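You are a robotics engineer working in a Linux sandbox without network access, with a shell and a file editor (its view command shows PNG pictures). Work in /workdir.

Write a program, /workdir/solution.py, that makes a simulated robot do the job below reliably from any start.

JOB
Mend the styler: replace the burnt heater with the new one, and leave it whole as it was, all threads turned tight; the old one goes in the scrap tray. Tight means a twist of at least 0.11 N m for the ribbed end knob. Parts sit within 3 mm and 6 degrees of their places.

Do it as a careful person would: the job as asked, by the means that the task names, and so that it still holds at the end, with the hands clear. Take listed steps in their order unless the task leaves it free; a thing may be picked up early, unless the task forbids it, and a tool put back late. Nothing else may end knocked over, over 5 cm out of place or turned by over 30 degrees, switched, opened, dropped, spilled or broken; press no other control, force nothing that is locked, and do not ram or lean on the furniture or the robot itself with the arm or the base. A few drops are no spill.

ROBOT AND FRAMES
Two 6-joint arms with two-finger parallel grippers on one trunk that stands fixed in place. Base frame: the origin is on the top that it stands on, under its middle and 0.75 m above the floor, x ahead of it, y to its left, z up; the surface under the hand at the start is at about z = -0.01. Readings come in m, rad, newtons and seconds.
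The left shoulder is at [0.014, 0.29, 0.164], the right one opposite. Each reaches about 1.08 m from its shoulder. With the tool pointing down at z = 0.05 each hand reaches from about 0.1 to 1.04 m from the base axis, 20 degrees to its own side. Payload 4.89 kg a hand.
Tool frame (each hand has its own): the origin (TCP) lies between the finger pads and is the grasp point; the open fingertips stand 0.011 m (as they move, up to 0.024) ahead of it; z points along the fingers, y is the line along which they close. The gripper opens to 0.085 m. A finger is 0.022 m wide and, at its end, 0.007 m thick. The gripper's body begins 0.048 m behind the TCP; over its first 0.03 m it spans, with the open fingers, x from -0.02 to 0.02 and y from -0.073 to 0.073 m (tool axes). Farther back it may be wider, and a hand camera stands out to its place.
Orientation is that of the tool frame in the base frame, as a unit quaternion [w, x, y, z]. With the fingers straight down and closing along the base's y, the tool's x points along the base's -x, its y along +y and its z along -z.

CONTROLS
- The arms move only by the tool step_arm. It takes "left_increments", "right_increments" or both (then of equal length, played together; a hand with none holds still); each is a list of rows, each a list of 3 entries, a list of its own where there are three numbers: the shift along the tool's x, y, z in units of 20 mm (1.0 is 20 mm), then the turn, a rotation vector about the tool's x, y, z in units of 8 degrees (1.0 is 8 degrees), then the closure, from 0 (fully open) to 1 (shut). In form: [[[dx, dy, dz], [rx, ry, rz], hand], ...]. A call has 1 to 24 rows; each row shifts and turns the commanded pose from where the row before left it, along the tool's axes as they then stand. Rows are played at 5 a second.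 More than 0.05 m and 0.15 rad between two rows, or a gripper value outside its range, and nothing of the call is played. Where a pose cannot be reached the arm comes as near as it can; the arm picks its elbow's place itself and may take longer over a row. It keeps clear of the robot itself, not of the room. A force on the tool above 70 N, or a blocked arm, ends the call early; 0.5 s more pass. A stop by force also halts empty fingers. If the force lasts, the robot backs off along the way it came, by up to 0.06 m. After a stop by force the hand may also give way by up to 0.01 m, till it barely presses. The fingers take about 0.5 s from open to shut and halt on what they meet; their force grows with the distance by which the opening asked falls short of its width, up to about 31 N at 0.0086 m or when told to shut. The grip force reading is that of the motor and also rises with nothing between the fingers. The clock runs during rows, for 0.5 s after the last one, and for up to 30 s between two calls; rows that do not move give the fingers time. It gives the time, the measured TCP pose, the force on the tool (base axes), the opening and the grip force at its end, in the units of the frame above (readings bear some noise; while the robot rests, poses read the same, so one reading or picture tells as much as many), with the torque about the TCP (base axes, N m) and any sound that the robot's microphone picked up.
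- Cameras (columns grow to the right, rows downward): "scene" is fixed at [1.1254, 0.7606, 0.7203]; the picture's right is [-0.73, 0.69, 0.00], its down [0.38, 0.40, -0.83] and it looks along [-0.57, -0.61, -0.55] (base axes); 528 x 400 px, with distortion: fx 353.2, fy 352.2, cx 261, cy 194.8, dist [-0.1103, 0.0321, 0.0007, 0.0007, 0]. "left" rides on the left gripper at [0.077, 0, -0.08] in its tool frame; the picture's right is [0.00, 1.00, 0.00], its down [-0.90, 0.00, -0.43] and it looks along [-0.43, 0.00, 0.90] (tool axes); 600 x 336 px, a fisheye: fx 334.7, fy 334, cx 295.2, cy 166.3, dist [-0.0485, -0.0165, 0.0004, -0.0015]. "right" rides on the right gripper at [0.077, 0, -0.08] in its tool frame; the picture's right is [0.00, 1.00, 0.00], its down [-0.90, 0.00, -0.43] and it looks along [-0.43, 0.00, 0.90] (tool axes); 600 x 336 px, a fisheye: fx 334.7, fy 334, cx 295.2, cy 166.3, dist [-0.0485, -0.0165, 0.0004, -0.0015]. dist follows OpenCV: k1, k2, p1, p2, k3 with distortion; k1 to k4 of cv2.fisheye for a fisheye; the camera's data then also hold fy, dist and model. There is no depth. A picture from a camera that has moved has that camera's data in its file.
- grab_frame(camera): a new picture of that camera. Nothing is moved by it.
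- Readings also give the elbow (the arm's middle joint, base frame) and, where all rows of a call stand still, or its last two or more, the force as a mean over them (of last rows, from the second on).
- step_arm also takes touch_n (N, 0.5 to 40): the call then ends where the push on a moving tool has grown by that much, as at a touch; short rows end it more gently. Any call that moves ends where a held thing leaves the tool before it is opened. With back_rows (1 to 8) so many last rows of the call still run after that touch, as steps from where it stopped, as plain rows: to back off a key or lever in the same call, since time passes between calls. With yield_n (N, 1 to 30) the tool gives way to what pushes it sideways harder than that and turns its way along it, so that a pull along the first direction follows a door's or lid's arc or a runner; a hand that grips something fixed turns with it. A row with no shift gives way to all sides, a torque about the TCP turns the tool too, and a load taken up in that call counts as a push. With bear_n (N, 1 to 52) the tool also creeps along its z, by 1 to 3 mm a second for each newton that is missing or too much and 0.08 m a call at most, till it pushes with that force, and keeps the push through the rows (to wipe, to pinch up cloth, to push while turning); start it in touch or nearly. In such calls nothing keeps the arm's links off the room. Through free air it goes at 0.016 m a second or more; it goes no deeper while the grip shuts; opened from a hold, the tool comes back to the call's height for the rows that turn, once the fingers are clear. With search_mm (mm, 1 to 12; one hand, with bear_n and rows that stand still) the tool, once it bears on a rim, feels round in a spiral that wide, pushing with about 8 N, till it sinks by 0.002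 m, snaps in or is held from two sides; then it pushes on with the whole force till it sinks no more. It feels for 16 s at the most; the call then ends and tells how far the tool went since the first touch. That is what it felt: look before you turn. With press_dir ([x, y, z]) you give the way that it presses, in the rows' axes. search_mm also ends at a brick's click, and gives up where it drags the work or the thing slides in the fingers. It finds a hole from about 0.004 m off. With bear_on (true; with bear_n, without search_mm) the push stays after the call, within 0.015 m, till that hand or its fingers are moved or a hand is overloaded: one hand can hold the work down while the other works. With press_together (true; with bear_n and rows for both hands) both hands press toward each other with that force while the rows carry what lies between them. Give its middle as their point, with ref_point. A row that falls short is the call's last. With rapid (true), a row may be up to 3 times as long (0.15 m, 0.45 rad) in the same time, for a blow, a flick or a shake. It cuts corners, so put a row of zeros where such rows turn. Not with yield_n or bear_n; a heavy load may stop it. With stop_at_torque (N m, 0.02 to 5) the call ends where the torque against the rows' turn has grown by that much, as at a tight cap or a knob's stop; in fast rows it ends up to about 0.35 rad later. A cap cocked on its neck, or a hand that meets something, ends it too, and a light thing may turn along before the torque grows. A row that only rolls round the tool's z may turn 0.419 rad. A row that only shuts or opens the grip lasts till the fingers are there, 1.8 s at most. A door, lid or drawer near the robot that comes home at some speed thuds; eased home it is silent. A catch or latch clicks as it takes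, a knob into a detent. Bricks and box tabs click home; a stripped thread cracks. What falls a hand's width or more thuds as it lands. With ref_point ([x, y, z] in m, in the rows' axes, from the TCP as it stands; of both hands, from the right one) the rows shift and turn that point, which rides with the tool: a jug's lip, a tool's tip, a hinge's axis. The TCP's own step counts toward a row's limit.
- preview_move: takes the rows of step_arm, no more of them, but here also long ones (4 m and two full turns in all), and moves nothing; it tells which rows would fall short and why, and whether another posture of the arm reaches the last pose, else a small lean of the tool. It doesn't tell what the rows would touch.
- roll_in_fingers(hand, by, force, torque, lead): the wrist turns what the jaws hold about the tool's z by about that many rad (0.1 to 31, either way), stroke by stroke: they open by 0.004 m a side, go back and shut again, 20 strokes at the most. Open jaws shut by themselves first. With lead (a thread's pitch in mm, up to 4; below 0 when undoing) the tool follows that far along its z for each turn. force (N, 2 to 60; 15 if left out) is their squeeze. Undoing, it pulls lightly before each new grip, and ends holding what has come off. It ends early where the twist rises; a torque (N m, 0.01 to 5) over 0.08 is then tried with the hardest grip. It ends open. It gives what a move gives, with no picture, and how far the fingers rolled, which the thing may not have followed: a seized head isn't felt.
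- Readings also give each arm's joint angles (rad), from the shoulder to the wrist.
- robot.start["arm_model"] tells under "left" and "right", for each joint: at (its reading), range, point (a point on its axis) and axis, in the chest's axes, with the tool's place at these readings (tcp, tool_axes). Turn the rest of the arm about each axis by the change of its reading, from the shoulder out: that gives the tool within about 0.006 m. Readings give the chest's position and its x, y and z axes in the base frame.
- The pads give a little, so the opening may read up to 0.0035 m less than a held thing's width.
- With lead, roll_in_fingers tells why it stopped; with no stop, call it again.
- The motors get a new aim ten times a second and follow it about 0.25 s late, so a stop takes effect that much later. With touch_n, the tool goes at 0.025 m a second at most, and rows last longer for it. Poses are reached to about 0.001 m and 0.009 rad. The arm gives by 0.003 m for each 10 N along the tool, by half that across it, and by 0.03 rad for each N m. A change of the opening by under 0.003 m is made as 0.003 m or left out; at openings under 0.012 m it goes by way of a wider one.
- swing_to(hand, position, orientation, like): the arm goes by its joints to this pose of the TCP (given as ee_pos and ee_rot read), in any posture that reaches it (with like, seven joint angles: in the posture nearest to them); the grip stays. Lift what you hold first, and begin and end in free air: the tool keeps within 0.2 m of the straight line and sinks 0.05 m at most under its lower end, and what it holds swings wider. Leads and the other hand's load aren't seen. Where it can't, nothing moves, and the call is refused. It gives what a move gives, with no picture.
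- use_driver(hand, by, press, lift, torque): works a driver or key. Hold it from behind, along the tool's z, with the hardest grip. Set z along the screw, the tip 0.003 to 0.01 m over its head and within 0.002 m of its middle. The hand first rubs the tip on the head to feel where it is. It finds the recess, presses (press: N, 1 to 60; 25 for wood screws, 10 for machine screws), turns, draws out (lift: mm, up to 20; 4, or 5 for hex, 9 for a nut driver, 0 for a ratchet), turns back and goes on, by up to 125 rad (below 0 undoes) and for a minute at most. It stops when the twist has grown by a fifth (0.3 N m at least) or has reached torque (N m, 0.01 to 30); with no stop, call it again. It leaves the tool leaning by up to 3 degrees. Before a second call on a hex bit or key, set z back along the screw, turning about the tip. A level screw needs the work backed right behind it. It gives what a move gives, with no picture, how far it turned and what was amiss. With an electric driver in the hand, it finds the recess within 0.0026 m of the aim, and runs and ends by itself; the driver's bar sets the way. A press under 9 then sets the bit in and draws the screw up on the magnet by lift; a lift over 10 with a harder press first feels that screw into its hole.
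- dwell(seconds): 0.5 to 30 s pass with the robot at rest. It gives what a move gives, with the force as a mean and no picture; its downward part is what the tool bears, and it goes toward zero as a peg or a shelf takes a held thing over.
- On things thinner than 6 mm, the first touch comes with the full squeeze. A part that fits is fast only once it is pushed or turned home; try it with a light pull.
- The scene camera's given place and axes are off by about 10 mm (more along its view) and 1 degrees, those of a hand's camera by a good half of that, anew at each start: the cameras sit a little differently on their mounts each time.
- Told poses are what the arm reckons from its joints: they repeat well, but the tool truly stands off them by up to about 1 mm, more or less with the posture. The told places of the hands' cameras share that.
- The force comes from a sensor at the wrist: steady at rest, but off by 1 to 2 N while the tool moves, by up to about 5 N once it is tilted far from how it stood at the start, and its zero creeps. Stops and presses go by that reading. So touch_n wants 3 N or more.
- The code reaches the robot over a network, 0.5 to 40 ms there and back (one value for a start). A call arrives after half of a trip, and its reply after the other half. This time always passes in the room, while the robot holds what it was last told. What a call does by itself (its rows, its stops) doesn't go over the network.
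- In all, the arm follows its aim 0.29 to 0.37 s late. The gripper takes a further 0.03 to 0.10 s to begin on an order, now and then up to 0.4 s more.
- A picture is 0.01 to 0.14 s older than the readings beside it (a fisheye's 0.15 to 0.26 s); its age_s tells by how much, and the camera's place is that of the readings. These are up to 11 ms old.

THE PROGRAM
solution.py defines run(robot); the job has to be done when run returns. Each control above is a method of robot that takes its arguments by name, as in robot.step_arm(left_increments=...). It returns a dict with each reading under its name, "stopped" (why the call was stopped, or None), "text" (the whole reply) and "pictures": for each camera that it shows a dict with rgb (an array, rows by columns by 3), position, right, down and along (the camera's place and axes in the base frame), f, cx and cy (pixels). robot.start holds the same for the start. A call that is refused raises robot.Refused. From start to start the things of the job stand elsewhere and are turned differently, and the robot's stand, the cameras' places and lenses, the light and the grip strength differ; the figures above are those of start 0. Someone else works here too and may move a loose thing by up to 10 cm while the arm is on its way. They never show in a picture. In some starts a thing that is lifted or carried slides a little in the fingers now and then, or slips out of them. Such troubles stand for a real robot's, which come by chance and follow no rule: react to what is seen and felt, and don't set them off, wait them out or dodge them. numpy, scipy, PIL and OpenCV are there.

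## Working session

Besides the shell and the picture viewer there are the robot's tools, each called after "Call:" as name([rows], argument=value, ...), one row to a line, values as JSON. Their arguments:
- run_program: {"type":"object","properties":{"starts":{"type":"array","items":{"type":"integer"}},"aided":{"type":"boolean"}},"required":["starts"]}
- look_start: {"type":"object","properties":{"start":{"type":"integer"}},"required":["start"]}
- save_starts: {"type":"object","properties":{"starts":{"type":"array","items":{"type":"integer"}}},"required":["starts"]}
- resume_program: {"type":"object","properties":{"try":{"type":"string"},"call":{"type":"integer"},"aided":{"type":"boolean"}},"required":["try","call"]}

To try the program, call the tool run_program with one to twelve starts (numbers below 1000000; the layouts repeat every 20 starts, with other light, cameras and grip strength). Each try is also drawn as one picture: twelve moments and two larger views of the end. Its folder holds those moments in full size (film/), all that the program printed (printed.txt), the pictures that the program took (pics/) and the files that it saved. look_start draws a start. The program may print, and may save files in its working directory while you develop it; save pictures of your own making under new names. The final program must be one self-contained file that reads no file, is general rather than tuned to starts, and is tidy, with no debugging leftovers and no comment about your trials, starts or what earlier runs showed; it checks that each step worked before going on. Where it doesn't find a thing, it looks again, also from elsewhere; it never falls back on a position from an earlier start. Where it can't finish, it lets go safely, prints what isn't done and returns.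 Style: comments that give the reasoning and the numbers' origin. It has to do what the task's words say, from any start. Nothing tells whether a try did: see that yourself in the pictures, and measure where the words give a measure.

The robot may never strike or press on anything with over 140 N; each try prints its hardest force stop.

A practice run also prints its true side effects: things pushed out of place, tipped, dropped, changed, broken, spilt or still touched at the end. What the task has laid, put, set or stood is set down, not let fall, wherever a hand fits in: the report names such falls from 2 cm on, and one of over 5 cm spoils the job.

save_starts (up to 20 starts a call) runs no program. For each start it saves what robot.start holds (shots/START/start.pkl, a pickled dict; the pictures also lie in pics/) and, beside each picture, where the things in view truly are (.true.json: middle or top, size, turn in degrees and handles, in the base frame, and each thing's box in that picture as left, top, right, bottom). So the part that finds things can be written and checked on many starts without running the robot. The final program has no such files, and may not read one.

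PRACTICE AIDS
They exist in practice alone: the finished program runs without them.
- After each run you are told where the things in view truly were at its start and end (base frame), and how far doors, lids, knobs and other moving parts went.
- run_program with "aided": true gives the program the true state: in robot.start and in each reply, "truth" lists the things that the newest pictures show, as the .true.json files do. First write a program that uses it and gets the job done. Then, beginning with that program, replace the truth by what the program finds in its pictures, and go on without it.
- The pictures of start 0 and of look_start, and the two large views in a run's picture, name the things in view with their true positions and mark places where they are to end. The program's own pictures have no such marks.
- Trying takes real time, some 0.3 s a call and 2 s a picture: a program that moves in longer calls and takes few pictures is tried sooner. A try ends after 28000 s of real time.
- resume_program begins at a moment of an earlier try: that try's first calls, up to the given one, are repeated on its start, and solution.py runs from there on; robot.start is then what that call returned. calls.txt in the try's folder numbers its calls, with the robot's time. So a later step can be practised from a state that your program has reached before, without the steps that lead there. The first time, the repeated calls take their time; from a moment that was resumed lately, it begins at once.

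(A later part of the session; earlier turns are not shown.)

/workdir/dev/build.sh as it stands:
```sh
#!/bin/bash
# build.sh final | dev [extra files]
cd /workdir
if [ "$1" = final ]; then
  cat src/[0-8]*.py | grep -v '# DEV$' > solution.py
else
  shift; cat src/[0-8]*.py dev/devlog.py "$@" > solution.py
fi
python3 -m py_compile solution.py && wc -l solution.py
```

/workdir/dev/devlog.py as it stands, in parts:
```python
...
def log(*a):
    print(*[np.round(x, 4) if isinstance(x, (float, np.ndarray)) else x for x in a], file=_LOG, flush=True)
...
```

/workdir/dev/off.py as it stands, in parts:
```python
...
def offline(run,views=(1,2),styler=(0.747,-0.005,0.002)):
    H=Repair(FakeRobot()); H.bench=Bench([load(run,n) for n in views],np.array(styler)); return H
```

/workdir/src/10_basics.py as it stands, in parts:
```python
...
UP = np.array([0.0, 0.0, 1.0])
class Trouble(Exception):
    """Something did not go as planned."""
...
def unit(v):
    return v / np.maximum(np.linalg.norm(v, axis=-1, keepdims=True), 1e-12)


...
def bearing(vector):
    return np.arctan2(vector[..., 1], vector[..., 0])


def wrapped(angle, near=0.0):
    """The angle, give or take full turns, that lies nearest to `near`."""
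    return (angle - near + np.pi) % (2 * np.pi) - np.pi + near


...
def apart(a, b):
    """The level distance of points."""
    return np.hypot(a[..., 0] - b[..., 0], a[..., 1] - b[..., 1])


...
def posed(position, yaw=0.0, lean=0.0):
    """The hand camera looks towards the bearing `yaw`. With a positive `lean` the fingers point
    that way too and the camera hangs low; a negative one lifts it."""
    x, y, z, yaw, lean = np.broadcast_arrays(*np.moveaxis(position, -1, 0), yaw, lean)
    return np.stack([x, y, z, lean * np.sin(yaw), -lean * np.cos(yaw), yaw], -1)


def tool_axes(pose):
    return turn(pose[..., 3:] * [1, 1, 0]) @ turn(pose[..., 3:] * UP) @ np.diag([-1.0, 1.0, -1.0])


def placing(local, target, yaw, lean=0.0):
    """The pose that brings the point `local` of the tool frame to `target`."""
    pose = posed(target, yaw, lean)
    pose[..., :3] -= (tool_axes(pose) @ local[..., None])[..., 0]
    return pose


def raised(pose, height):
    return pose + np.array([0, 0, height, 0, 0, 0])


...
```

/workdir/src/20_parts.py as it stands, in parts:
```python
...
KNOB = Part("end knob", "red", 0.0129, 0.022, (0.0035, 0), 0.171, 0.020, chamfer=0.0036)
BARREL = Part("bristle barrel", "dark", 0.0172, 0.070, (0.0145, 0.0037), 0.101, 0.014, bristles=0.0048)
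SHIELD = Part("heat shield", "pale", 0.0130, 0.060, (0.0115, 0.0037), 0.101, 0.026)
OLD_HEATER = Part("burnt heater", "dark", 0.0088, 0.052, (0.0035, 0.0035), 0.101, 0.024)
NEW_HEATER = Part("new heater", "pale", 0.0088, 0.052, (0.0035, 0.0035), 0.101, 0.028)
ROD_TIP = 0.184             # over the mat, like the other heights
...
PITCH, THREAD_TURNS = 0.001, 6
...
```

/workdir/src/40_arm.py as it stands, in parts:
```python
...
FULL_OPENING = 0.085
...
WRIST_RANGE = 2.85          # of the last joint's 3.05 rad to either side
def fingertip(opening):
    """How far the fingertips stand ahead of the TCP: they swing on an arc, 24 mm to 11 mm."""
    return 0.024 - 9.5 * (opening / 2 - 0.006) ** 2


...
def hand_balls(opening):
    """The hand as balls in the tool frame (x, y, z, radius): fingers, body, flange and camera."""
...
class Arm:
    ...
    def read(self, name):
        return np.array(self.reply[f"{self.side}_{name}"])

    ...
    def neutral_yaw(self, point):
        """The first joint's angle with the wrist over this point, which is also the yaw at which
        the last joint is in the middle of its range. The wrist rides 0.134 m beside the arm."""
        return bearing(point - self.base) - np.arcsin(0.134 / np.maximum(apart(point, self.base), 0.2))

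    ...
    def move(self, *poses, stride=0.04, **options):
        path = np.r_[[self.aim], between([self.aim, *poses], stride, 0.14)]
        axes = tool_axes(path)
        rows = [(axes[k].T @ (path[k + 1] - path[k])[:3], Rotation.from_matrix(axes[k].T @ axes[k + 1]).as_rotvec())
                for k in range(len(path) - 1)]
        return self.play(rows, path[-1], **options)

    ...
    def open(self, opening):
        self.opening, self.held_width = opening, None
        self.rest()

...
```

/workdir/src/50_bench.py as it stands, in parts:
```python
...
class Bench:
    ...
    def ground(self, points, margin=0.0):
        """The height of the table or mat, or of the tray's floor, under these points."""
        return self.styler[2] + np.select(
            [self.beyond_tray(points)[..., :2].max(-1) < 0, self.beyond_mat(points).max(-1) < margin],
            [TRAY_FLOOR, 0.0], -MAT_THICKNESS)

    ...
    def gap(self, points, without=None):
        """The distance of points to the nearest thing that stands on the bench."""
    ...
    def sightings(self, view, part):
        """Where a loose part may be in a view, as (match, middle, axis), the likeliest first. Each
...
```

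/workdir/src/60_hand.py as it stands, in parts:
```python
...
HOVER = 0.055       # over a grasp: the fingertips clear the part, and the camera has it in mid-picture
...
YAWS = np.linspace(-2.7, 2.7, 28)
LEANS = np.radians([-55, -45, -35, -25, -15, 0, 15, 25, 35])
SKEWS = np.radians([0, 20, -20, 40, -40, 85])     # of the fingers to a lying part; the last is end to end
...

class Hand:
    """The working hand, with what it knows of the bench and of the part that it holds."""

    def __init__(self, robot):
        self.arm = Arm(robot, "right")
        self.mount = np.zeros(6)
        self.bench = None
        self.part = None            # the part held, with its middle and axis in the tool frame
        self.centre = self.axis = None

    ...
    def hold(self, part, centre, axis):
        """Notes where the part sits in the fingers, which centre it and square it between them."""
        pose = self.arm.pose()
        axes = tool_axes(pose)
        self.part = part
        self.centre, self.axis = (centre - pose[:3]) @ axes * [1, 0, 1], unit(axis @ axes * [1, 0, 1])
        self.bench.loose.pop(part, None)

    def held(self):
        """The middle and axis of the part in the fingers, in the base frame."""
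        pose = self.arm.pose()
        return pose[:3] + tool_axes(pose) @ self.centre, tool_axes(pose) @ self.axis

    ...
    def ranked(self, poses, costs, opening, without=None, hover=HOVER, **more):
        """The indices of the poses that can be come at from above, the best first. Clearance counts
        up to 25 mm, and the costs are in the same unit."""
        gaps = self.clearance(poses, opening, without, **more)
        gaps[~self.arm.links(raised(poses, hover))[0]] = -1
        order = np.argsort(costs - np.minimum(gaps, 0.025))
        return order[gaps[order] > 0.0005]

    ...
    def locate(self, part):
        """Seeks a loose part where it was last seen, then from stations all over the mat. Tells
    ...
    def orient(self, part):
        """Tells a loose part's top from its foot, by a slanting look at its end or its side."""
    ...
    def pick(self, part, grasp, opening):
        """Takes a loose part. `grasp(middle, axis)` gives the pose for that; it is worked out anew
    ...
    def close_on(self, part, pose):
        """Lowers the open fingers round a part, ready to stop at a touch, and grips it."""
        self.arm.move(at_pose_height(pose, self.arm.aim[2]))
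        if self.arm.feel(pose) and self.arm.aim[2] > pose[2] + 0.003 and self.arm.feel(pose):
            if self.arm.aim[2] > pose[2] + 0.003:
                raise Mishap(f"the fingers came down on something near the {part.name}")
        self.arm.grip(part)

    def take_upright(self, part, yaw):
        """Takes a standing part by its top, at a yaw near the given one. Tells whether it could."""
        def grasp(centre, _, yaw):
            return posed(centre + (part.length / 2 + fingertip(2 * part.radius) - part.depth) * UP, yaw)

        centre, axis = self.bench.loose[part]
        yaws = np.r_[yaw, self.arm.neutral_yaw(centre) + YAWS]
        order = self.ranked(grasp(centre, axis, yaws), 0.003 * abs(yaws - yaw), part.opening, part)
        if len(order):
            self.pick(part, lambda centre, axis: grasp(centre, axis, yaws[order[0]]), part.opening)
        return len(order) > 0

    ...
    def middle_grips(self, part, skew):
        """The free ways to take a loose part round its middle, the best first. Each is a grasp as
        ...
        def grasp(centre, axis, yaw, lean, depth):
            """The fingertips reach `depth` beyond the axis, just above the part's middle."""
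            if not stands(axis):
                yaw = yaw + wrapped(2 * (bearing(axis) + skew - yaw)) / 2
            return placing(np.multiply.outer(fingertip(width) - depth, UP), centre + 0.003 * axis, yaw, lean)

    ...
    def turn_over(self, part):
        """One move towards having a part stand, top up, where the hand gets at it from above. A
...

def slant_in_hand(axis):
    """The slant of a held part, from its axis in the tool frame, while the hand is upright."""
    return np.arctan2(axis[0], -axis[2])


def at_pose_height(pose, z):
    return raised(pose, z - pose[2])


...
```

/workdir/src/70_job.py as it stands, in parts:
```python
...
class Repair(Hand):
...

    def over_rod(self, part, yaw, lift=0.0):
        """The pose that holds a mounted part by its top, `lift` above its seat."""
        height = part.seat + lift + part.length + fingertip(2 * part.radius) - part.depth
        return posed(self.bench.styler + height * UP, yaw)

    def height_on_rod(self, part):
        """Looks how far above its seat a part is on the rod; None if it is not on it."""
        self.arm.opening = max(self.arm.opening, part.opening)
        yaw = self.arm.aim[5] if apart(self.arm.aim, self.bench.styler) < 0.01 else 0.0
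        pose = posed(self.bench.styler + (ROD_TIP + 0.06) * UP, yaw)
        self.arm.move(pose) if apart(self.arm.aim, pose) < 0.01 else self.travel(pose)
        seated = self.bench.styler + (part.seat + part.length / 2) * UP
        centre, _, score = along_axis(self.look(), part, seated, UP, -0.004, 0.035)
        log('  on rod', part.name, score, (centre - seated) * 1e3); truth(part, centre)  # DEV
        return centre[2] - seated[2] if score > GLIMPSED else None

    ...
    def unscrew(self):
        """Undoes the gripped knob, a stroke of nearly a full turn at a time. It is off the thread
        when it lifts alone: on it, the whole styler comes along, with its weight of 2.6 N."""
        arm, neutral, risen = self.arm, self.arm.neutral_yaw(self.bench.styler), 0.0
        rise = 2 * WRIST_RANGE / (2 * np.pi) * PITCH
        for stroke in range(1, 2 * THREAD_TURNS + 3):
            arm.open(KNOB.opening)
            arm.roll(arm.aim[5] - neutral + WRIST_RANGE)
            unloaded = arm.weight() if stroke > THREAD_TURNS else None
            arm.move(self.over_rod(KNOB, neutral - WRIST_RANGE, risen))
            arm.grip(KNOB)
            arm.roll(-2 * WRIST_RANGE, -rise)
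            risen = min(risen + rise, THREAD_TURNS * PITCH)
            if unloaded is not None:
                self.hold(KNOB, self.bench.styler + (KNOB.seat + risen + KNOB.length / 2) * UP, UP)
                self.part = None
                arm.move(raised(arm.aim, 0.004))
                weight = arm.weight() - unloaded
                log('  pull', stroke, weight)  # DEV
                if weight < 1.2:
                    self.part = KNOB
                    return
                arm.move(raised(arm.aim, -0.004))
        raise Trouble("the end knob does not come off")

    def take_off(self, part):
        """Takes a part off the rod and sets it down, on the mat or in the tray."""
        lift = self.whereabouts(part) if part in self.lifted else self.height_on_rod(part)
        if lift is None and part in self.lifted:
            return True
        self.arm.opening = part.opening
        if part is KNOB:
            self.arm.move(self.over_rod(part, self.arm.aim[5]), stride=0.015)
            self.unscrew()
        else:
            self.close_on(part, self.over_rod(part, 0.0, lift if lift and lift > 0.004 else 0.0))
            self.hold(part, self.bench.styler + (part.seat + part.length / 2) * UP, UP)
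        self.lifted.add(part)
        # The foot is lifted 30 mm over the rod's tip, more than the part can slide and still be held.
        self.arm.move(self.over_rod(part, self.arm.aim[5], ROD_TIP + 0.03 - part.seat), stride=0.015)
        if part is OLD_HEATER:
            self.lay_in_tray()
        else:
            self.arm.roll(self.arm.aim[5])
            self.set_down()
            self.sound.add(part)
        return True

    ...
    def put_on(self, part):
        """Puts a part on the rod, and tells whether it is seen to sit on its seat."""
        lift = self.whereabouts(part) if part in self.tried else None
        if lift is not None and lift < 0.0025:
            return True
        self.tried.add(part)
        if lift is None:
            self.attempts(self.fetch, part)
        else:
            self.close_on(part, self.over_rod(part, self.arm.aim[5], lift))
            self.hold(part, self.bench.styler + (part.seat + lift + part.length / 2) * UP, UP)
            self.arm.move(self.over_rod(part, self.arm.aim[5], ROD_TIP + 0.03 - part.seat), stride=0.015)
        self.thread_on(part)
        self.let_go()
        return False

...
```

Call:
run_program(starts=[1,3,5,18,7,10,12,15], aided=true)

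```text
start 1: the program ran to its end; ended at 486 s after 319 calls; force stops 0; side effects: none; picture: runs/015_start1/film.png
truly, at the start (base frame, m): new heater middle [0.604, 0.116, -0.001], turned 180.0 degrees; heat shield middle [0.747, -0.005, 0.133], turned 180.0 degrees; bristle barrel middle [0.747, -0.005, 0.138], turned 180.0 degrees; ribbed end knob middle [0.747, -0.005, 0.184], turned 180.0 degrees; scrap tray top [0.972, 0.0, 0.006], turned 180.0 degrees; styler leaflet middle [0.663, -0.355, 0.123], turned -176.0 degrees; styler handle middle [0.747, -0.005, 0.096], turned 180.0 degrees
truly, at the end (base frame, m): new heater middle [0.747, -0.005, 0.129], turned 167.0 degrees; bristle barrel middle [0.747, -0.005, 0.138], turned 180.0 degrees; ribbed end knob middle [0.747, -0.005, 0.184], turned 99.0 degrees; burnt heater middle [0.961, -0.013, 0.015], turned -51.0 degrees; scrap tray top [0.972, 0.0, 0.006], turned 180.0 degrees; styler handle middle [0.747, -0.005, 0.096], turned 179.0 degrees; green work board middle [0.747, -0.06, 0.019], turned 180.0 degrees; styler leaflet middle [0.663, -0.355, 0.123], turned -176.0 degrees
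drop heat s [ 0.77 -0.08  0.3 ]
Trying again: slip.
The styler is mended.

start 3: the program ran to its end; ended at 462 s after 304 calls; force stops 0; side effects: none; picture: runs/015_start3/film.png
truly, at the start (base frame, m): new heater middle [0.717, -0.082, 0.028], turned 129.0 degrees; bristle barrel middle [0.747, -0.005, 0.138], turned -180.0 degrees; ribbed end knob middle [0.747, -0.005, 0.184], turned -180.0 degrees; scrap tray top [0.972, 0.0, 0.006], turned -180.0 degrees; styler handle middle [0.747, -0.005, 0.096], turned -180.0 degrees
truly, at the end (base frame, m): new heater middle [0.747, -0.005, 0.129], turned -168.0 degrees; bristle barrel middle [0.747, -0.005, 0.138], turned -178.0 degrees; ribbed end knob middle [0.747, -0.005, 0.184], turned 90.0 degrees; burnt heater middle [0.963, -0.016, 0.015], turned 141.0 degrees; scrap tray top [0.972, 0.0, 0.006], turned -180.0 degrees; styler handle middle [0.747, -0.005, 0.096], turned 178.0 degrees; green work board middle [0.747, -0.06, 0.019], turned -180.0 degrees; styler leaflet middle [0.701, -0.362, 0.123], turned -175.0 degrees
drop bristl [ 0.75 -0.    0.27]
Trying again: slip.
drop burnt  [ 0.75 -0.    0.23]
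Trying again: slip.
The styler is mended.

start 5: the program ran to its end; ended at 263 s after 168 calls; force stops 0; side effects: hb burnt was dropped, not set down; picture: runs/015_start5/film.png
truly, at the start (base frame, m): new heater middle [0.736, 0.076, 0.028], turned -78.0 degrees; bristle barrel middle [0.747, -0.005, 0.138], turned -180.0 degrees; ribbed end knob middle [0.747, -0.005, 0.184], turned -180.0 degrees; scrap tray top [0.972, 0.0, 0.006], turned -180.0 degrees
truly, at the end (base frame, m): new heater middle [0.736, 0.076, 0.028], turned -78.0 degrees; heat shield middle [0.802, -0.156, 0.032], turned -172.0 degrees; bristle barrel middle [0.678, -0.129, 0.037], turned -177.0 degrees; ribbed end knob middle [0.62, 0.052, 0.013], turned 120.0 degrees; burnt heater middle [0.898, 0.069, 0.011], turned 118.0 degrees; scrap tray top [0.972, 0.0, 0.006], turned 180.0 degrees; styler handle middle [0.747, -0.005, 0.096], turned -177.0 degrees; green work board middle [0.747, -0.06, 0.019], turned 180.0 degrees
drop heat s [ 0.8  -0.15  0.22]
Trying again: slip.
drop burnt  [ 0.82 -0.01  0.3 ]
Trying again: slip.
Giving up: the hand cannot get at the burnt heater. Not done: lay the burnt heater in the scrap tray; put the new heater on; put the heat shield on; put the bristle barrel on; screw the end knob tight.

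start 18: the program ran to its end; ended at 475 s after 320 calls; force stops 0; side effects: none; picture: runs/015_start18/film.png
truly, at the start (base frame, m): new heater middle [0.538, -0.049, 0.028], turned 141.0 degrees; bristle barrel middle [0.747, -0.005, 0.138], turned 180.0 degrees; ribbed end knob middle [0.747, -0.005, 0.184], turned 180.0 degrees; scrap tray top [0.972, 0.0, 0.006], turned 180.0 degrees; styler handle middle [0.747, -0.005, 0.096], turned 180.0 degrees
truly, at the end (base frame, m): new heater middle [0.747, -0.005, 0.129], turned 137.0 degrees; bristle barrel middle [0.747, -0.006, 0.138], turned 179.0 degrees; ribbed end knob middle [0.747, -0.005, 0.184], turned 88.0 degrees; burnt heater middle [0.964, -0.013, 0.015], turned -38.0 degrees; scrap tray top [0.972, 0.0, 0.006], turned 180.0 degrees; styler handle middle [0.747, -0.005, 0.096], turned 179.0 degrees; green work board middle [0.747, -0.06, 0.019], turned 180.0 degrees
drop end kn [0.62 0.05 0.2 ]
Trying again: slip.
Trying again: the end knob is not to be seen from the side.
The styler is mended.

start 7: the program ran to its end; ended at 460 s after 305 calls; force stops 0; side effects: none; picture: runs/015_start7/film.png
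truly, at the start (base frame, m): new heater middle [0.559, -0.072, 0.028], turned -178.0 degrees; bristle barrel middle [0.747, -0.005, 0.138], turned 180.0 degrees; ribbed end knob middle [0.747, -0.005, 0.184], turned 180.0 degrees; scrap tray top [0.972, 0.0, 0.006], turned 180.0 degrees; styler leaflet middle [0.716, -0.369, 0.123], turned -176.0 degrees; styler handle middle [0.747, -0.005, 0.096], turned 180.0 degrees
truly, at the end (base frame, m): new heater middle [0.747, -0.005, 0.129], turned 178.0 degrees; bristle barrel middle [0.747, -0.005, 0.138], turned -175.0 degrees; ribbed end knob middle [0.747, -0.005, 0.184], turned 87.0 degrees; burnt heater middle [0.963, -0.015, 0.015], turned -40.0 degrees; scrap tray top [0.972, 0.0, 0.006], turned 180.0 degrees; styler handle middle [0.747, -0.005, 0.096], turned 179.0 degrees; green work board middle [0.747, -0.06, 0.019], turned 180.0 degrees; styler leaflet middle [0.716, -0.369, 0.123], turned -176.0 degrees
drop end kn [0.62 0.05 0.16]
Trying again: slip.
drop bristl [ 0.68 -0.13  0.21]
Trying again: slip.
The styler is mended.

start 10: the program ran to its end; ended at 436 s after 290 calls; force stops 0; side effects: none; picture: runs/015_start10/film.png
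truly, at the start (base frame, m): new heater middle [0.622, -0.054, 0.028], turned 153.0 degrees; bristle barrel middle [0.747, -0.005, 0.138], turned -180.0 degrees; ribbed end knob middle [0.747, -0.005, 0.184], turned -180.0 degrees; scrap tray top [0.972, 0.0, 0.006], turned -180.0 degrees; styler handle middle [0.747, -0.005, 0.096], turned -180.0 degrees; styler leaflet middle [0.804, -0.338, 0.123], turned -180.0 degrees
truly, at the end (base frame, m): new heater middle [0.747, -0.005, 0.129], turned 148.0 degrees; bristle barrel middle [0.747, -0.005, 0.138], turned 179.0 degrees; ribbed end knob middle [0.747, -0.005, 0.184], turned 102.0 degrees; burnt heater middle [0.97, -0.014, 0.015], turned 141.0 degrees; scrap tray top [0.972, 0.0, 0.006], turned -180.0 degrees; styler handle middle [0.747, -0.005, 0.096], turned 179.0 degrees; green work board middle [0.747, -0.06, 0.019], turned -180.0 degrees
drop burnt  [ 0.75 -0.01  0.24]
Trying again: slip.
The styler is mended.

start 12: the program ran to its end; ended at 525 s after 340 calls; force stops 0; side effects: none; picture: runs/015_start12/film.png
truly, at the start (base frame, m): new heater middle [0.535, 0.075, 0.028], turned 9.0 degrees; bristle barrel middle [0.747, -0.005, 0.138], turned 180.0 degrees; ribbed end knob middle [0.747, -0.005, 0.184], turned 180.0 degrees; scrap tray top [0.972, 0.0, 0.006], turned 180.0 degrees; styler handle middle [0.747, -0.005, 0.096], turned 180.0 degrees
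truly, at the end (base frame, m): new heater middle [0.747, -0.005, 0.129], turned -4.0 degrees; bristle barrel middle [0.747, -0.005, 0.138], turned -175.0 degrees; ribbed end knob middle [0.747, -0.005, 0.184], turned -127.0 degrees; burnt heater middle [0.953, -0.013, 0.015], turned -48.0 degrees; scrap tray top [0.972, 0.0, 0.006], turned 180.0 degrees; styler handle middle [0.747, -0.005, 0.096], turned 179.0 degrees; green work board middle [0.747, -0.06, 0.019], turned 180.0 degrees
drop end kn [ 0.75 -0.01  0.24]
Trying again: slip.
drop burnt  [ 0.75 -0.01  0.2 ]
Trying again: slip.
The styler is mended.

start 15: the program ran to its end; ended at 491 s after 322 calls; force stops 0; side effects: none; picture: runs/015_start15/film.png
truly, at the start (base frame, m): new heater middle [0.793, -0.078, 0.028], turned -17.0 degrees; bristle barrel middle [0.747, -0.005, 0.138], turned 180.0 degrees; ribbed end knob middle [0.747, -0.005, 0.184], turned 180.0 degrees; scrap tray top [0.972, 0.0, 0.006], turned 180.0 degrees
truly, at the end (base frame, m): new heater middle [0.747, -0.004, 0.129], turned -123.0 degrees; bristle barrel middle [0.747, -0.006, 0.138], turned 128.0 degrees; ribbed end knob middle [0.747, -0.005, 0.184], turned 96.0 degrees; burnt heater middle [0.964, -0.02, 0.015], turned 144.0 degrees; scrap tray top [0.972, 0.0, 0.006], turned 180.0 degrees; styler handle middle [0.747, -0.005, 0.096], turned 179.0 degrees; green work board middle [0.747, -0.06, 0.019], turned 180.0 degrees
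drop bristl [ 0.68 -0.13  0.21]
Trying again: slip.
drop burnt  [ 0.75 -0.    0.25]
Trying again: slip.
The styler is mended.
```

```bash
cd /workdir && grep -v '^   play\|^   pic' runs/015_start5/log.txt | tail -30 | cut -c1-260; cat dev/off.py
```

```text
      TRUE bristle barrel err [ 0.9  0.3 -1.1] at [0.677, -0.129, 0.127] tilt 0 yaw -177.0
  set_down bristle barrel [ 0.6791 -0.1287  0.0019] [-0.      0.1146  0.    ] green 1.0
===== take the heat shield off real 292
  on rod heat shield 0.6043 [-0.0686 -0.2318 -0.9789]
      TRUE heat shield err [ 0.6  0.3 -1.1] at [0.747, -0.005, 0.133] tilt 0 yaw -177.0
INJECT heat shield [ 0.799  -0.1483  0.225   0.004   0.      0.004 ] 0.0137
MISHAP slip
  on rod heat shield 0.0035 [ 0.1668  0.2981 13.7316]
      TRUE heat shield err [-54.1 151.8 114.7] at [0.802, -0.156, 0.032] tilt 0 yaw -172.0
  sighting heat shield 0.6766 [ 0.806  -0.1558  0.0319] [-0. -0.  1.]
  inspect heat shield [ 0.806  -0.1558  0.0319] [(0.76, [0.803, -0.156, 0.032], np.True_), (0.22, [0.826, -0.167, 0.015], np.False_)]
      TRUE heat shield err [ 0.8 -0.2 -0.2] at [0.802, -0.156, 0.032] tilt 0 yaw -172.0
===== take the burnt heater off real 336
  on rod burnt heater 0.4622 [-0.0696 -0.0581 -0.9622]
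      TRUE burnt heater err [ 0.6  0.4 -1. ] at [0.747, -0.005, 0.129] tilt 0 yaw -177.0
   in hand burnt heater 0.6876 moved [-0.1589  0.1571 -0.7328] axis [-0.0025 -0.003   1.    ]
      TRUE burnt heater err [ 0.5  0.4 -0.3] at [0.747, -0.005, 0.241] tilt 0 yaw -178.0
INJECT burnt heater [ 0.8226 -0.0059  0.2992  0.1768 -0.1958  0.3101] 0.0065
MISHAP slip
  on rod burnt heater 0.0002 [-0.1035  0.2608 18.7966]
      TRUE burnt heater err [-150.4  -73.3  136.7] at [0.898, 0.069, 0.011] tilt 90 yaw 118.0
  tray at [0.9771 0.0048 0.0019] dark 0.0
  sighting burnt heater 0.5305 [0.9018 0.0727 0.0107] [0.8459 0.5334 0.0019]
  inspect burnt heater [0.9018 0.0727 0.0107] [(0.38, [0.898, 0.07, 0.011], np.False_), (0.28, [0.902, 0.072, 0.028], np.True_)]
      TRUE burnt heater err [ 0.2  1.  -0.3] at [0.898, 0.069, 0.011] tilt 90 yaw 118.0
===== lay the burnt heater in the scrap tray real 386
  tray at [0.977  0.0047 0.0019] dark 0.0
  inspect burnt heater [0.8982 0.07   0.0107] [(0.34, [0.898, 0.07, 0.011], np.False_), (0.29, [0.899, 0.069, 0.028], np.True_)]
      TRUE burnt heater err [ 0.4  0.8 -0.3] at [0.898, 0.069, 0.011] tilt 90 yaw 118.0
END real 410.0294
# offline helpers
import pickle,glob,sys,os,re
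def log(*a): pass
for f in sorted(glob.glob('/workdir/src/[1-7]*.py')): exec(open(f).read())
np.set_printoptions(suppress=True,linewidth=200,precision=3)
def oldview(f,mount,w=0.085):
    pic,rep,p,R=pickle.load(open(f,'rb'))
    v=View(pic,mount); v.raw=pic['rgb']; v.rep=rep; v.p=p; v.R=R
    for side in (1,-1):
        for piece in finger(w,side): v.cover(p+piece@R.T)
    v.truth={t['name']:t for t in rep.get('truth',[])}
    return v
def paint(v,items=(),sc=2,mask=True,crop=None,text=''):
    im=cv2.resize(v.raw,None,fx=sc,fy=sc,interpolation=cv2.INTER_CUBIC)
    if mask:
        cs,_=cv2.findContours(cv2.resize(v.uncovered.astype(np.uint8),None,fx=sc,fy=sc,interpolation=0),cv2.RETR_LIST,cv2.CHAIN_APPROX_NONE); cv2.drawContours(im,cs,-1,(0,255,255),1)
    for it in items:
        if isinstance(it,np.ndarray): px=v.pixel(it)
        else:
            px,n,seen=drawn(v,*it); px=px[seen]
        for q in px: cv2.circle(im,tuple(int(round(t)) for t in (q+0.5)*sc-0.5),1,(255,0,255),-1)
    if crop is not None:
        c=np.clip(np.array(crop[0],int),crop[1],v.size-crop[1])*sc; h=crop[1]*sc; im=im[c[1]-h:c[1]+h,c[0]-h:c[0]+h].copy()
    cv2.putText(im,text,(3,12),0,0.42,(255,255,0),1)
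    return im
def sheet(ims,cols,out='/tmp/a.png'):
    ims=list(ims); ims+=[np.zeros_like(ims[0])]*(-len(ims)%cols)
    cv2.imwrite(out,np.vstack([np.hstack(ims[i:i+cols]) for i in range(0,len(ims),cols)])[:,:,::-1])
def load(run,n,mount=None):
    d=sorted(glob.glob(f'/workdir/runs/{run}'))[0]
    pic,tr,rep=pickle.load(open(f'{d}/w{n:03d}.pkl','rb'))
    v=View(pic,np.load(d+'/mount.npy') if mount is None else mount); v.raw=pic['rgb']; v.rep=rep
    w,x,y,z=rep['right_ee_rot']; v.R=Rotation.from_quat([x,y,z,w]).as_matrix(); v.p=np.array(rep['right_ee_pos'])
    for side in (1,-1):
        for piece in finger(rep['right_width'],side): v.cover(v.p+piece@v.R.T)
    v.truth={t['name']:t for t in tr or []}
    return v
class FakeRobot:
    def __init__(s,k=0): s.start=pickle.load(open(f'/workdir/shots/{k}/start.pkl','rb'))
def offline(run,views=(1,2),styler=(0.747,-0.005,0.002)):
    H=Repair(FakeRobot()); H.bench=Bench([load(run,n) for n in views],np.array(styler)); return H
```

View /workdir/runs/015_start5/film.png

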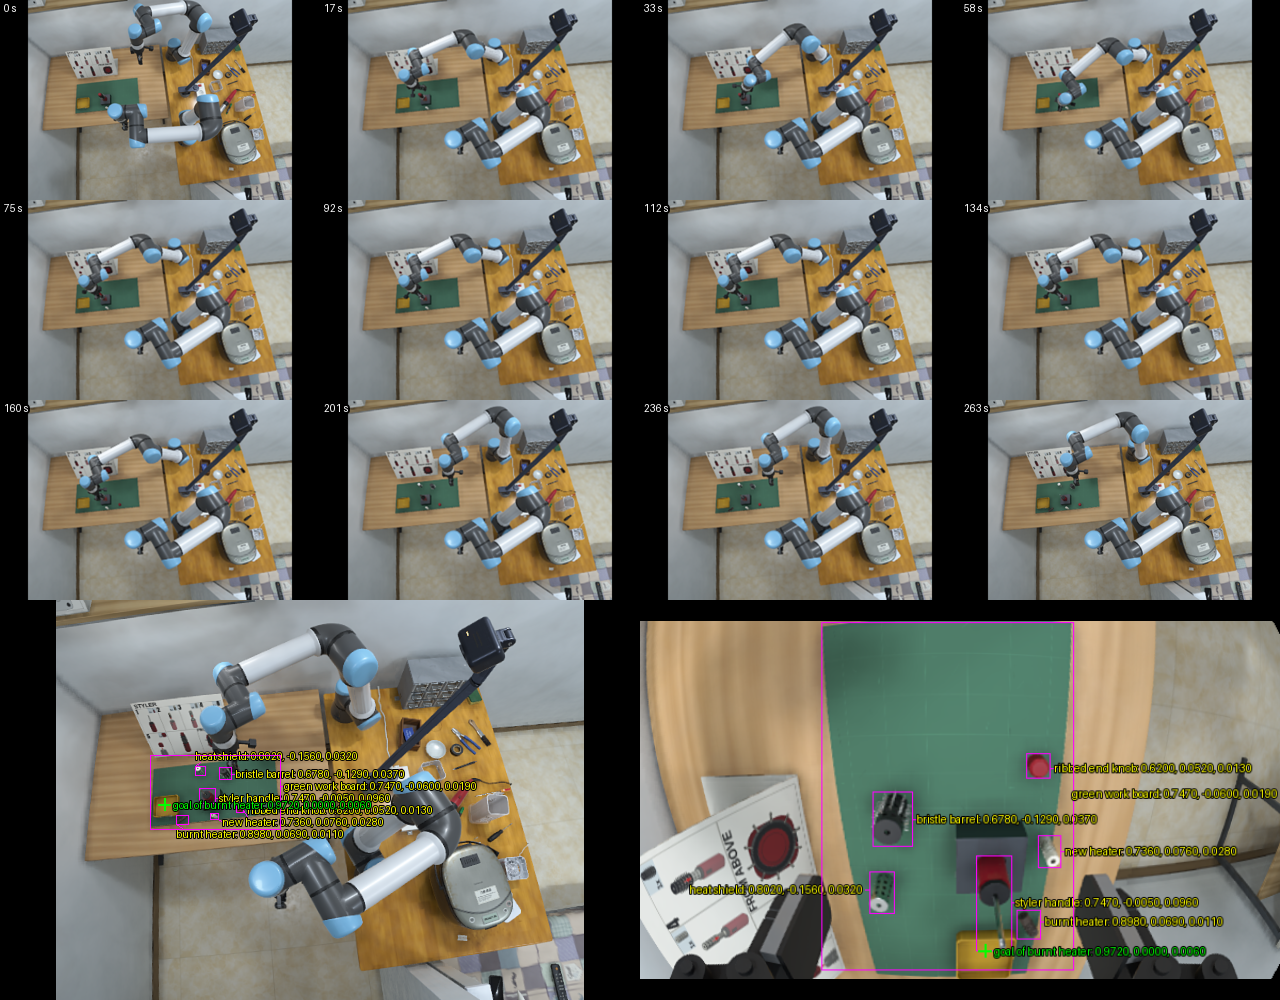

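```bash
cd /workdir && cat > /tmp/t1.py <<'EOF'
exec(open('/workdir/dev/off.py').read())
H=offline('015_start5'); B=H.bench
B.loose={NEW_HEATER:(np.array([0.736,0.076,0.028]),UP),SHIELD:(np.array([0.802,-0.156,0.032]),UP),BARREL:(np.array([0.678,-0.129,0.037]),UP),KNOB:(np.array([0.62,0.052,0.013]),UP),
 OLD_HEATER:(np.array([0.898,0.07,0.0107]),unit(np.array([0.8459,0.5334,0])))}
print(B.middle,B.half,B.tray,B.leaflets, H.arm.base)
part=OLD_HEATER; centre,axis=B.loose[part]
for skew in SKEWS:
    sin, cos = abs(np.sin(skew)), np.cos(skew)
    span = min(part.length * sin + 2 * part.girth * cos, (2 * part.girth + 0.023 * sin) / cos)
    opening, width = min(span + 0.022, FULL_OPENING), part.length if sin > cos else 2 * part.girth
    print('skew',np.degrees(skew),'opening',opening, len(H.middle_grips(part,skew)))
    for flip in (0,np.pi):
        yaw=wrapped(bearing(axis)+skew+flip,H.arm.neutral_yaw(centre))
        for lean in LEANS:
            pose=placing((fingertip(width)-0.0045)*UP,centre+0.003*axis,yaw,lean)[None]
            reached,links=H.arm.links(pose)
            if not reached[0]: continue
            local=hand_balls(opening); pts=np.r_[pose[0,:3]+local[:,:3]@tool_axes(pose[0]).T,links[0,:,:3]]; r=np.r_[local[:,3],links[0,:,3]]
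            g=B.gap(pts,part)-r; al=pts[:,2]-r-B.ground(pts,r+0.003)
            print('   yaw',np.degrees(yaw).round(),'lean',np.degrees(lean).round(),'hover ok',H.arm.links(raised(pose,HOVER))[0],'gap',g.min().round(4),pts[g.argmin()],g.argmin(),'aloft',al.min().round(4))
EOF
python3 /tmp/t1.py
```

```text
[ 0.748 -0.059  0.002] [0.309 0.149] [0.979 0.003 0.002] [(-1, np.float64(-0.12317921621851577), np.float64(0.20454611725368918))] [ 0.06  -0.42   0.164]
skew 0.0 opening 0.039599999999999996 0
   yaw 32.0 lean 15.0 hover ok [False] gap -0.0058 [ 0.744 -0.004  0.235] 53 aloft 0.0031
   yaw 32.0 lean 25.0 hover ok [ True] gap -0.0304 [ 0.714 -0.023  0.202] 53 aloft 0.0013
   yaw 32.0 lean 35.0 hover ok [ True] gap -0.0444 [ 0.735 -0.023  0.197] 52 aloft -0.0002
skew 20.0 opening 0.04910084418369871 0
   yaw 52.0 lean 15.0 hover ok [False] gap -0.0031 [0.92  0.043 0.006] 26 aloft 0.0005
   yaw 52.0 lean 25.0 hover ok [ True] gap -0.0213 [ 0.736 -0.049  0.208] 53 aloft -0.0013
   yaw 52.0 lean 35.0 hover ok [ True] gap -0.0112 [ 0.767 -0.06   0.2  ] 52 aloft -0.003
   yaw -128.0 lean -55.0 hover ok [ True] gap -0.0397 [ 0.699 -0.116  0.078] 53 aloft -0.0055
   yaw -128.0 lean -45.0 hover ok [ True] gap -0.0031 [0.92  0.033 0.013] 9 aloft -0.0044
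   yaw -128.0 lean -35.0 hover ok [ True] gap -0.0112 [ 0.767 -0.06   0.2  ] 52 aloft -0.003
   yaw -128.0 lean -25.0 hover ok [ True] gap -0.0213 [ 0.736 -0.049  0.208] 53 aloft -0.0013
   yaw -128.0 lean -15.0 hover ok [False] gap -0.0031 [0.92  0.043 0.006] 2 aloft 0.0005
skew -20.0 opening 0.04910084418369871 0
   yaw 12.0 lean 15.0 hover ok [False] gap -0.0058 [0.737 0.015 0.235] 53 aloft 0.0045
   yaw 12.0 lean 25.0 hover ok [ True] gap -0.0238 [ 0.735 -0.047  0.206] 54 aloft 0.0027
   yaw 12.0 lean 35.0 hover ok [ True] gap -0.0285 [0.716 0.023 0.197] 52 aloft 0.001
skew 40.0 opening 0.06427445980932553 0
   yaw 72.0 lean 25.0 hover ok [ True] gap -0.0039 [0.928 0.051 0.008] 24 aloft 0.0016
   yaw 72.0 lean 35.0 hover ok [ True] gap -0.0034 [0.928 0.052 0.006] 24 aloft -0.0003
   yaw -108.0 lean -55.0 hover ok [ True] gap -0.0304 [ 0.782 -0.292  0.104] 55 aloft -0.0036
   yaw -108.0 lean -45.0 hover ok [ True] gap -0.0031 [0.936 0.05  0.004] 2 aloft -0.0021
   yaw -108.0 lean -35.0 hover ok [ True] gap -0.0034 [0.928 0.052 0.006] 0 aloft -0.0003
   yaw -108.0 lean -25.0 hover ok [ True] gap -0.0039 [0.928 0.051 0.008] 0 aloft 0.0016
skew -40.0 opening 0.06427445980932553 0
   yaw -8.0 lean 25.0 hover ok [ True] gap -0.0295 [ 0.735 -0.011  0.212] 54 aloft 0.0056
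   yaw -8.0 lean 35.0 hover ok [ True] gap -0.0273 [ 0.704 -0.005  0.175] 54 aloft 0.0037
   yaw 172.0 lean -55.0 hover ok [ True] gap -0.0132 [0.757 0.091 0.064] 50 aloft 0.0004
   yaw 172.0 lean -45.0 hover ok [ True] gap -0.0023 [0.68  0.003 0.133] 54 aloft 0.0019
   yaw 172.0 lean -35.0 hover ok [ True] gap -0.0273 [ 0.704 -0.005  0.175] 54 aloft 0.0037
   yaw 172.0 lean -25.0 hover ok [ True] gap -0.0295 [ 0.735 -0.011  0.212] 54 aloft 0.0056
skew 85.0 opening 0.07533606537312955 0
```

```bash
cd /workdir && python3 - <<'EOF'
import re
p='src/70_job.py'; s=open(p).read()
old=s[s.index("            if unloaded is not None:\n"):s.index("        raise Trouble(\"the end knob does not come off\")")]
new='''            if unloaded is not None:
                arm.move(raised(arm.aim, pull))
                weight = arm.weight() - unloaded
                log('  pull', stroke, weight)  # DEV
                if weight < 1.2:
                    self.hold(KNOB, self.on_rod(KNOB, risen + pull), UP)
                    return
                arm.move(raised(arm.aim, -pull))
'''
s=s.replace(old,new)
s=s.replace("        rise = 2 * WRIST_RANGE / (2 * np.pi) * PITCH\n","        rise, pull = 2 * WRIST_RANGE / (2 * np.pi) * PITCH, 0.004\n")
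s=s.replace('''    def over_rod(self, part, yaw, lift=0.0):
        """The pose that holds a mounted part by its top, `lift` above its seat."""
        height = part.seat + lift + part.length + fingertip(2 * part.radius) - part.depth
        return posed(self.bench.styler + height * UP, yaw)
''','''    def on_rod(self, part, lift=0.0):
        """The middle of a mounted part that is `lift` above its seat."""
        return self.bench.styler + (part.seat + lift + part.length / 2) * UP

    def over_rod(self, part, yaw, lift=0.0):
        """The pose that holds it there."""
        return top_grasp(part, self.on_rod(part, lift), yaw)

    def draw_off(self, part):
        """Lifts the held part until its foot is 30 mm over the rod's tip, which is more than it can
        slide and still be held."""
        self.arm.move(self.over_rod(part, self.arm.aim[5], ROD_TIP + 0.03 - part.seat), stride=0.015)
''')
s=s.replace("        seated = self.bench.styler + (part.seat + part.length / 2) * UP\n","        seated = self.on_rod(part)\n")
s=s.replace('''            self.hold(part, self.bench.styler + (part.seat + part.length / 2) * UP, UP)
        self.lifted.add(part)
        # The foot is lifted 30 mm over the rod's tip, more than the part can slide and still be held.
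        self.arm.move(self.over_rod(part, self.arm.aim[5], ROD_TIP + 0.03 - part.seat), stride=0.015)
''','''            self.hold(part, self.on_rod(part, lift), UP)
        self.lifted.add(part)
        self.draw_off(part)
''')
s=s.replace('''            self.close_on(part, self.over_rod(part, 0.0, lift if lift and lift > 0.004 else 0.0))
''','''            lift = lift if lift and lift > 0.004 else 0.0   # less than that is the picture's error
            self.close_on(part, self.over_rod(part, 0.0, lift))
''')
s=s.replace('''            self.hold(part, self.bench.styler + (part.seat + lift + part.length / 2) * UP, UP)
            self.arm.move(self.over_rod(part, self.arm.aim[5], ROD_TIP + 0.03 - part.seat), stride=0.015)
''','''            self.hold(part, self.on_rod(part, lift), UP)
            self.draw_off(part)
''')
open(p,'w').write(s)
p='src/60_hand.py'; s=open(p).read()
old=s[s.index("        def grasp(centre, _, yaw):\n"):s.index("        return len(order) > 0")]
new='''        centre = self.bench.loose[part][0]
        yaws = np.r_[yaw, self.arm.neutral_yaw(centre) + YAWS]
        order = self.ranked(top_grasp(part, centre, yaws), 0.003 * abs(yaws - yaw), part.opening, part)
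        if len(order):
            self.pick(part, lambda centre, _: top_grasp(part, centre, yaws[order[0]]), part.opening)
'''
s=s.replace(old,new)
tail=s[s.index("def slant_in_hand(axis):"):]
s=s.replace("\n"+tail,"")
helpers='''def top_grasp(part, centre, yaw):
    """The pose that holds a standing part by its top."""
    return posed(centre + (part.length / 2 + fingertip(2 * part.radius) - part.depth) * UP, yaw)


def slant_in_hand(axis):
    """The slant of a held part, from its axis in the tool frame, while the hand is upright."""
    return np.arctan2(axis[0], -axis[2])


def distinct(sightings):
    """The likeliest sighting at each place."""
    return [s for k, s in enumerate(sightings) if all(apart(s[1], t[1]) > 0.04 for t in sightings[:k])]


'''
s=s.replace("class Hand:\n",helpers+"class Hand:\n")
s=s.replace("self.arm.move(at_pose_height(pose, self.arm.aim[2]))","self.arm.move(raised(pose, self.arm.aim[2] - pose[2]))")
open(p,'w').write(s+"\n" if not s.endswith("\n\n\n") else s)
EOF
tail -c 200 src/60_hand.py | cat -A | tail -5
cat > dev/flip.py <<'EOF'
# test harness: lays parts down or stands them on their heads before they are put back
_scrap = Repair.scrap
def _scrap2(self):
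    done = _scrap(self)
    if done and not getattr(self, '_flipped', 0):
        self._flipped = 1
        k = int(np.sum(self.robot.start['pictures']['scene']['rgb'][::50, ::50].astype(int)))
        plan = PLANS[k % len(PLANS)]
        for part, n in plan:
            part = {'k': KNOB, 'b': BARREL, 's': SHIELD, 'n': NEW_HEATER}[part]
            print('flip', part.name, n); log('FLIP', part.name, n)
            self.sound.discard(part)
            for _ in range(n):
                self.locate(part); self.orient(part)
                c, a = self.bench.loose[part]; self.bench.loose[part] = c, -a
                self.turn_over(part)
            log('FLIPPED')
    return done
Repair.scrap = _scrap2
EOF
cat > /tmp/cfg.py <<'EOF'
PLANS=[[('k',2),('s',1)],[('s',2),('b',1)],[('b',2),('n',1)],[('n',2),('s',2)],[('k',2),('b',2)]]
EOF
dev/build.sh dev /tmp/cfg.py dev/flip.py; awk 'length>120 && !/# DEV$/ {print FILENAME": "FNR": "length}' src/*.py
```

```text
      self.part = None$
            self.arm.open(min(self.arm.read("width") + 0.025, FULL_OPENING))$
            self.arm.move(self.via(self.arm.aim, min(self.arm.aim[2] + 0.07, 0.28)), stride=0.02)$
$
$
1452 solution.py
src/30_vision.py: 281: 122
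src/50_bench.py: 116: 128
src/60_hand.py: 13: 131
src/60_hand.py: 175: 131
src/60_hand.py: 258: 122
src/70_job.py: 66: 121
src/70_job.py: 208: 126
src/70_job.py: 332: 121
```

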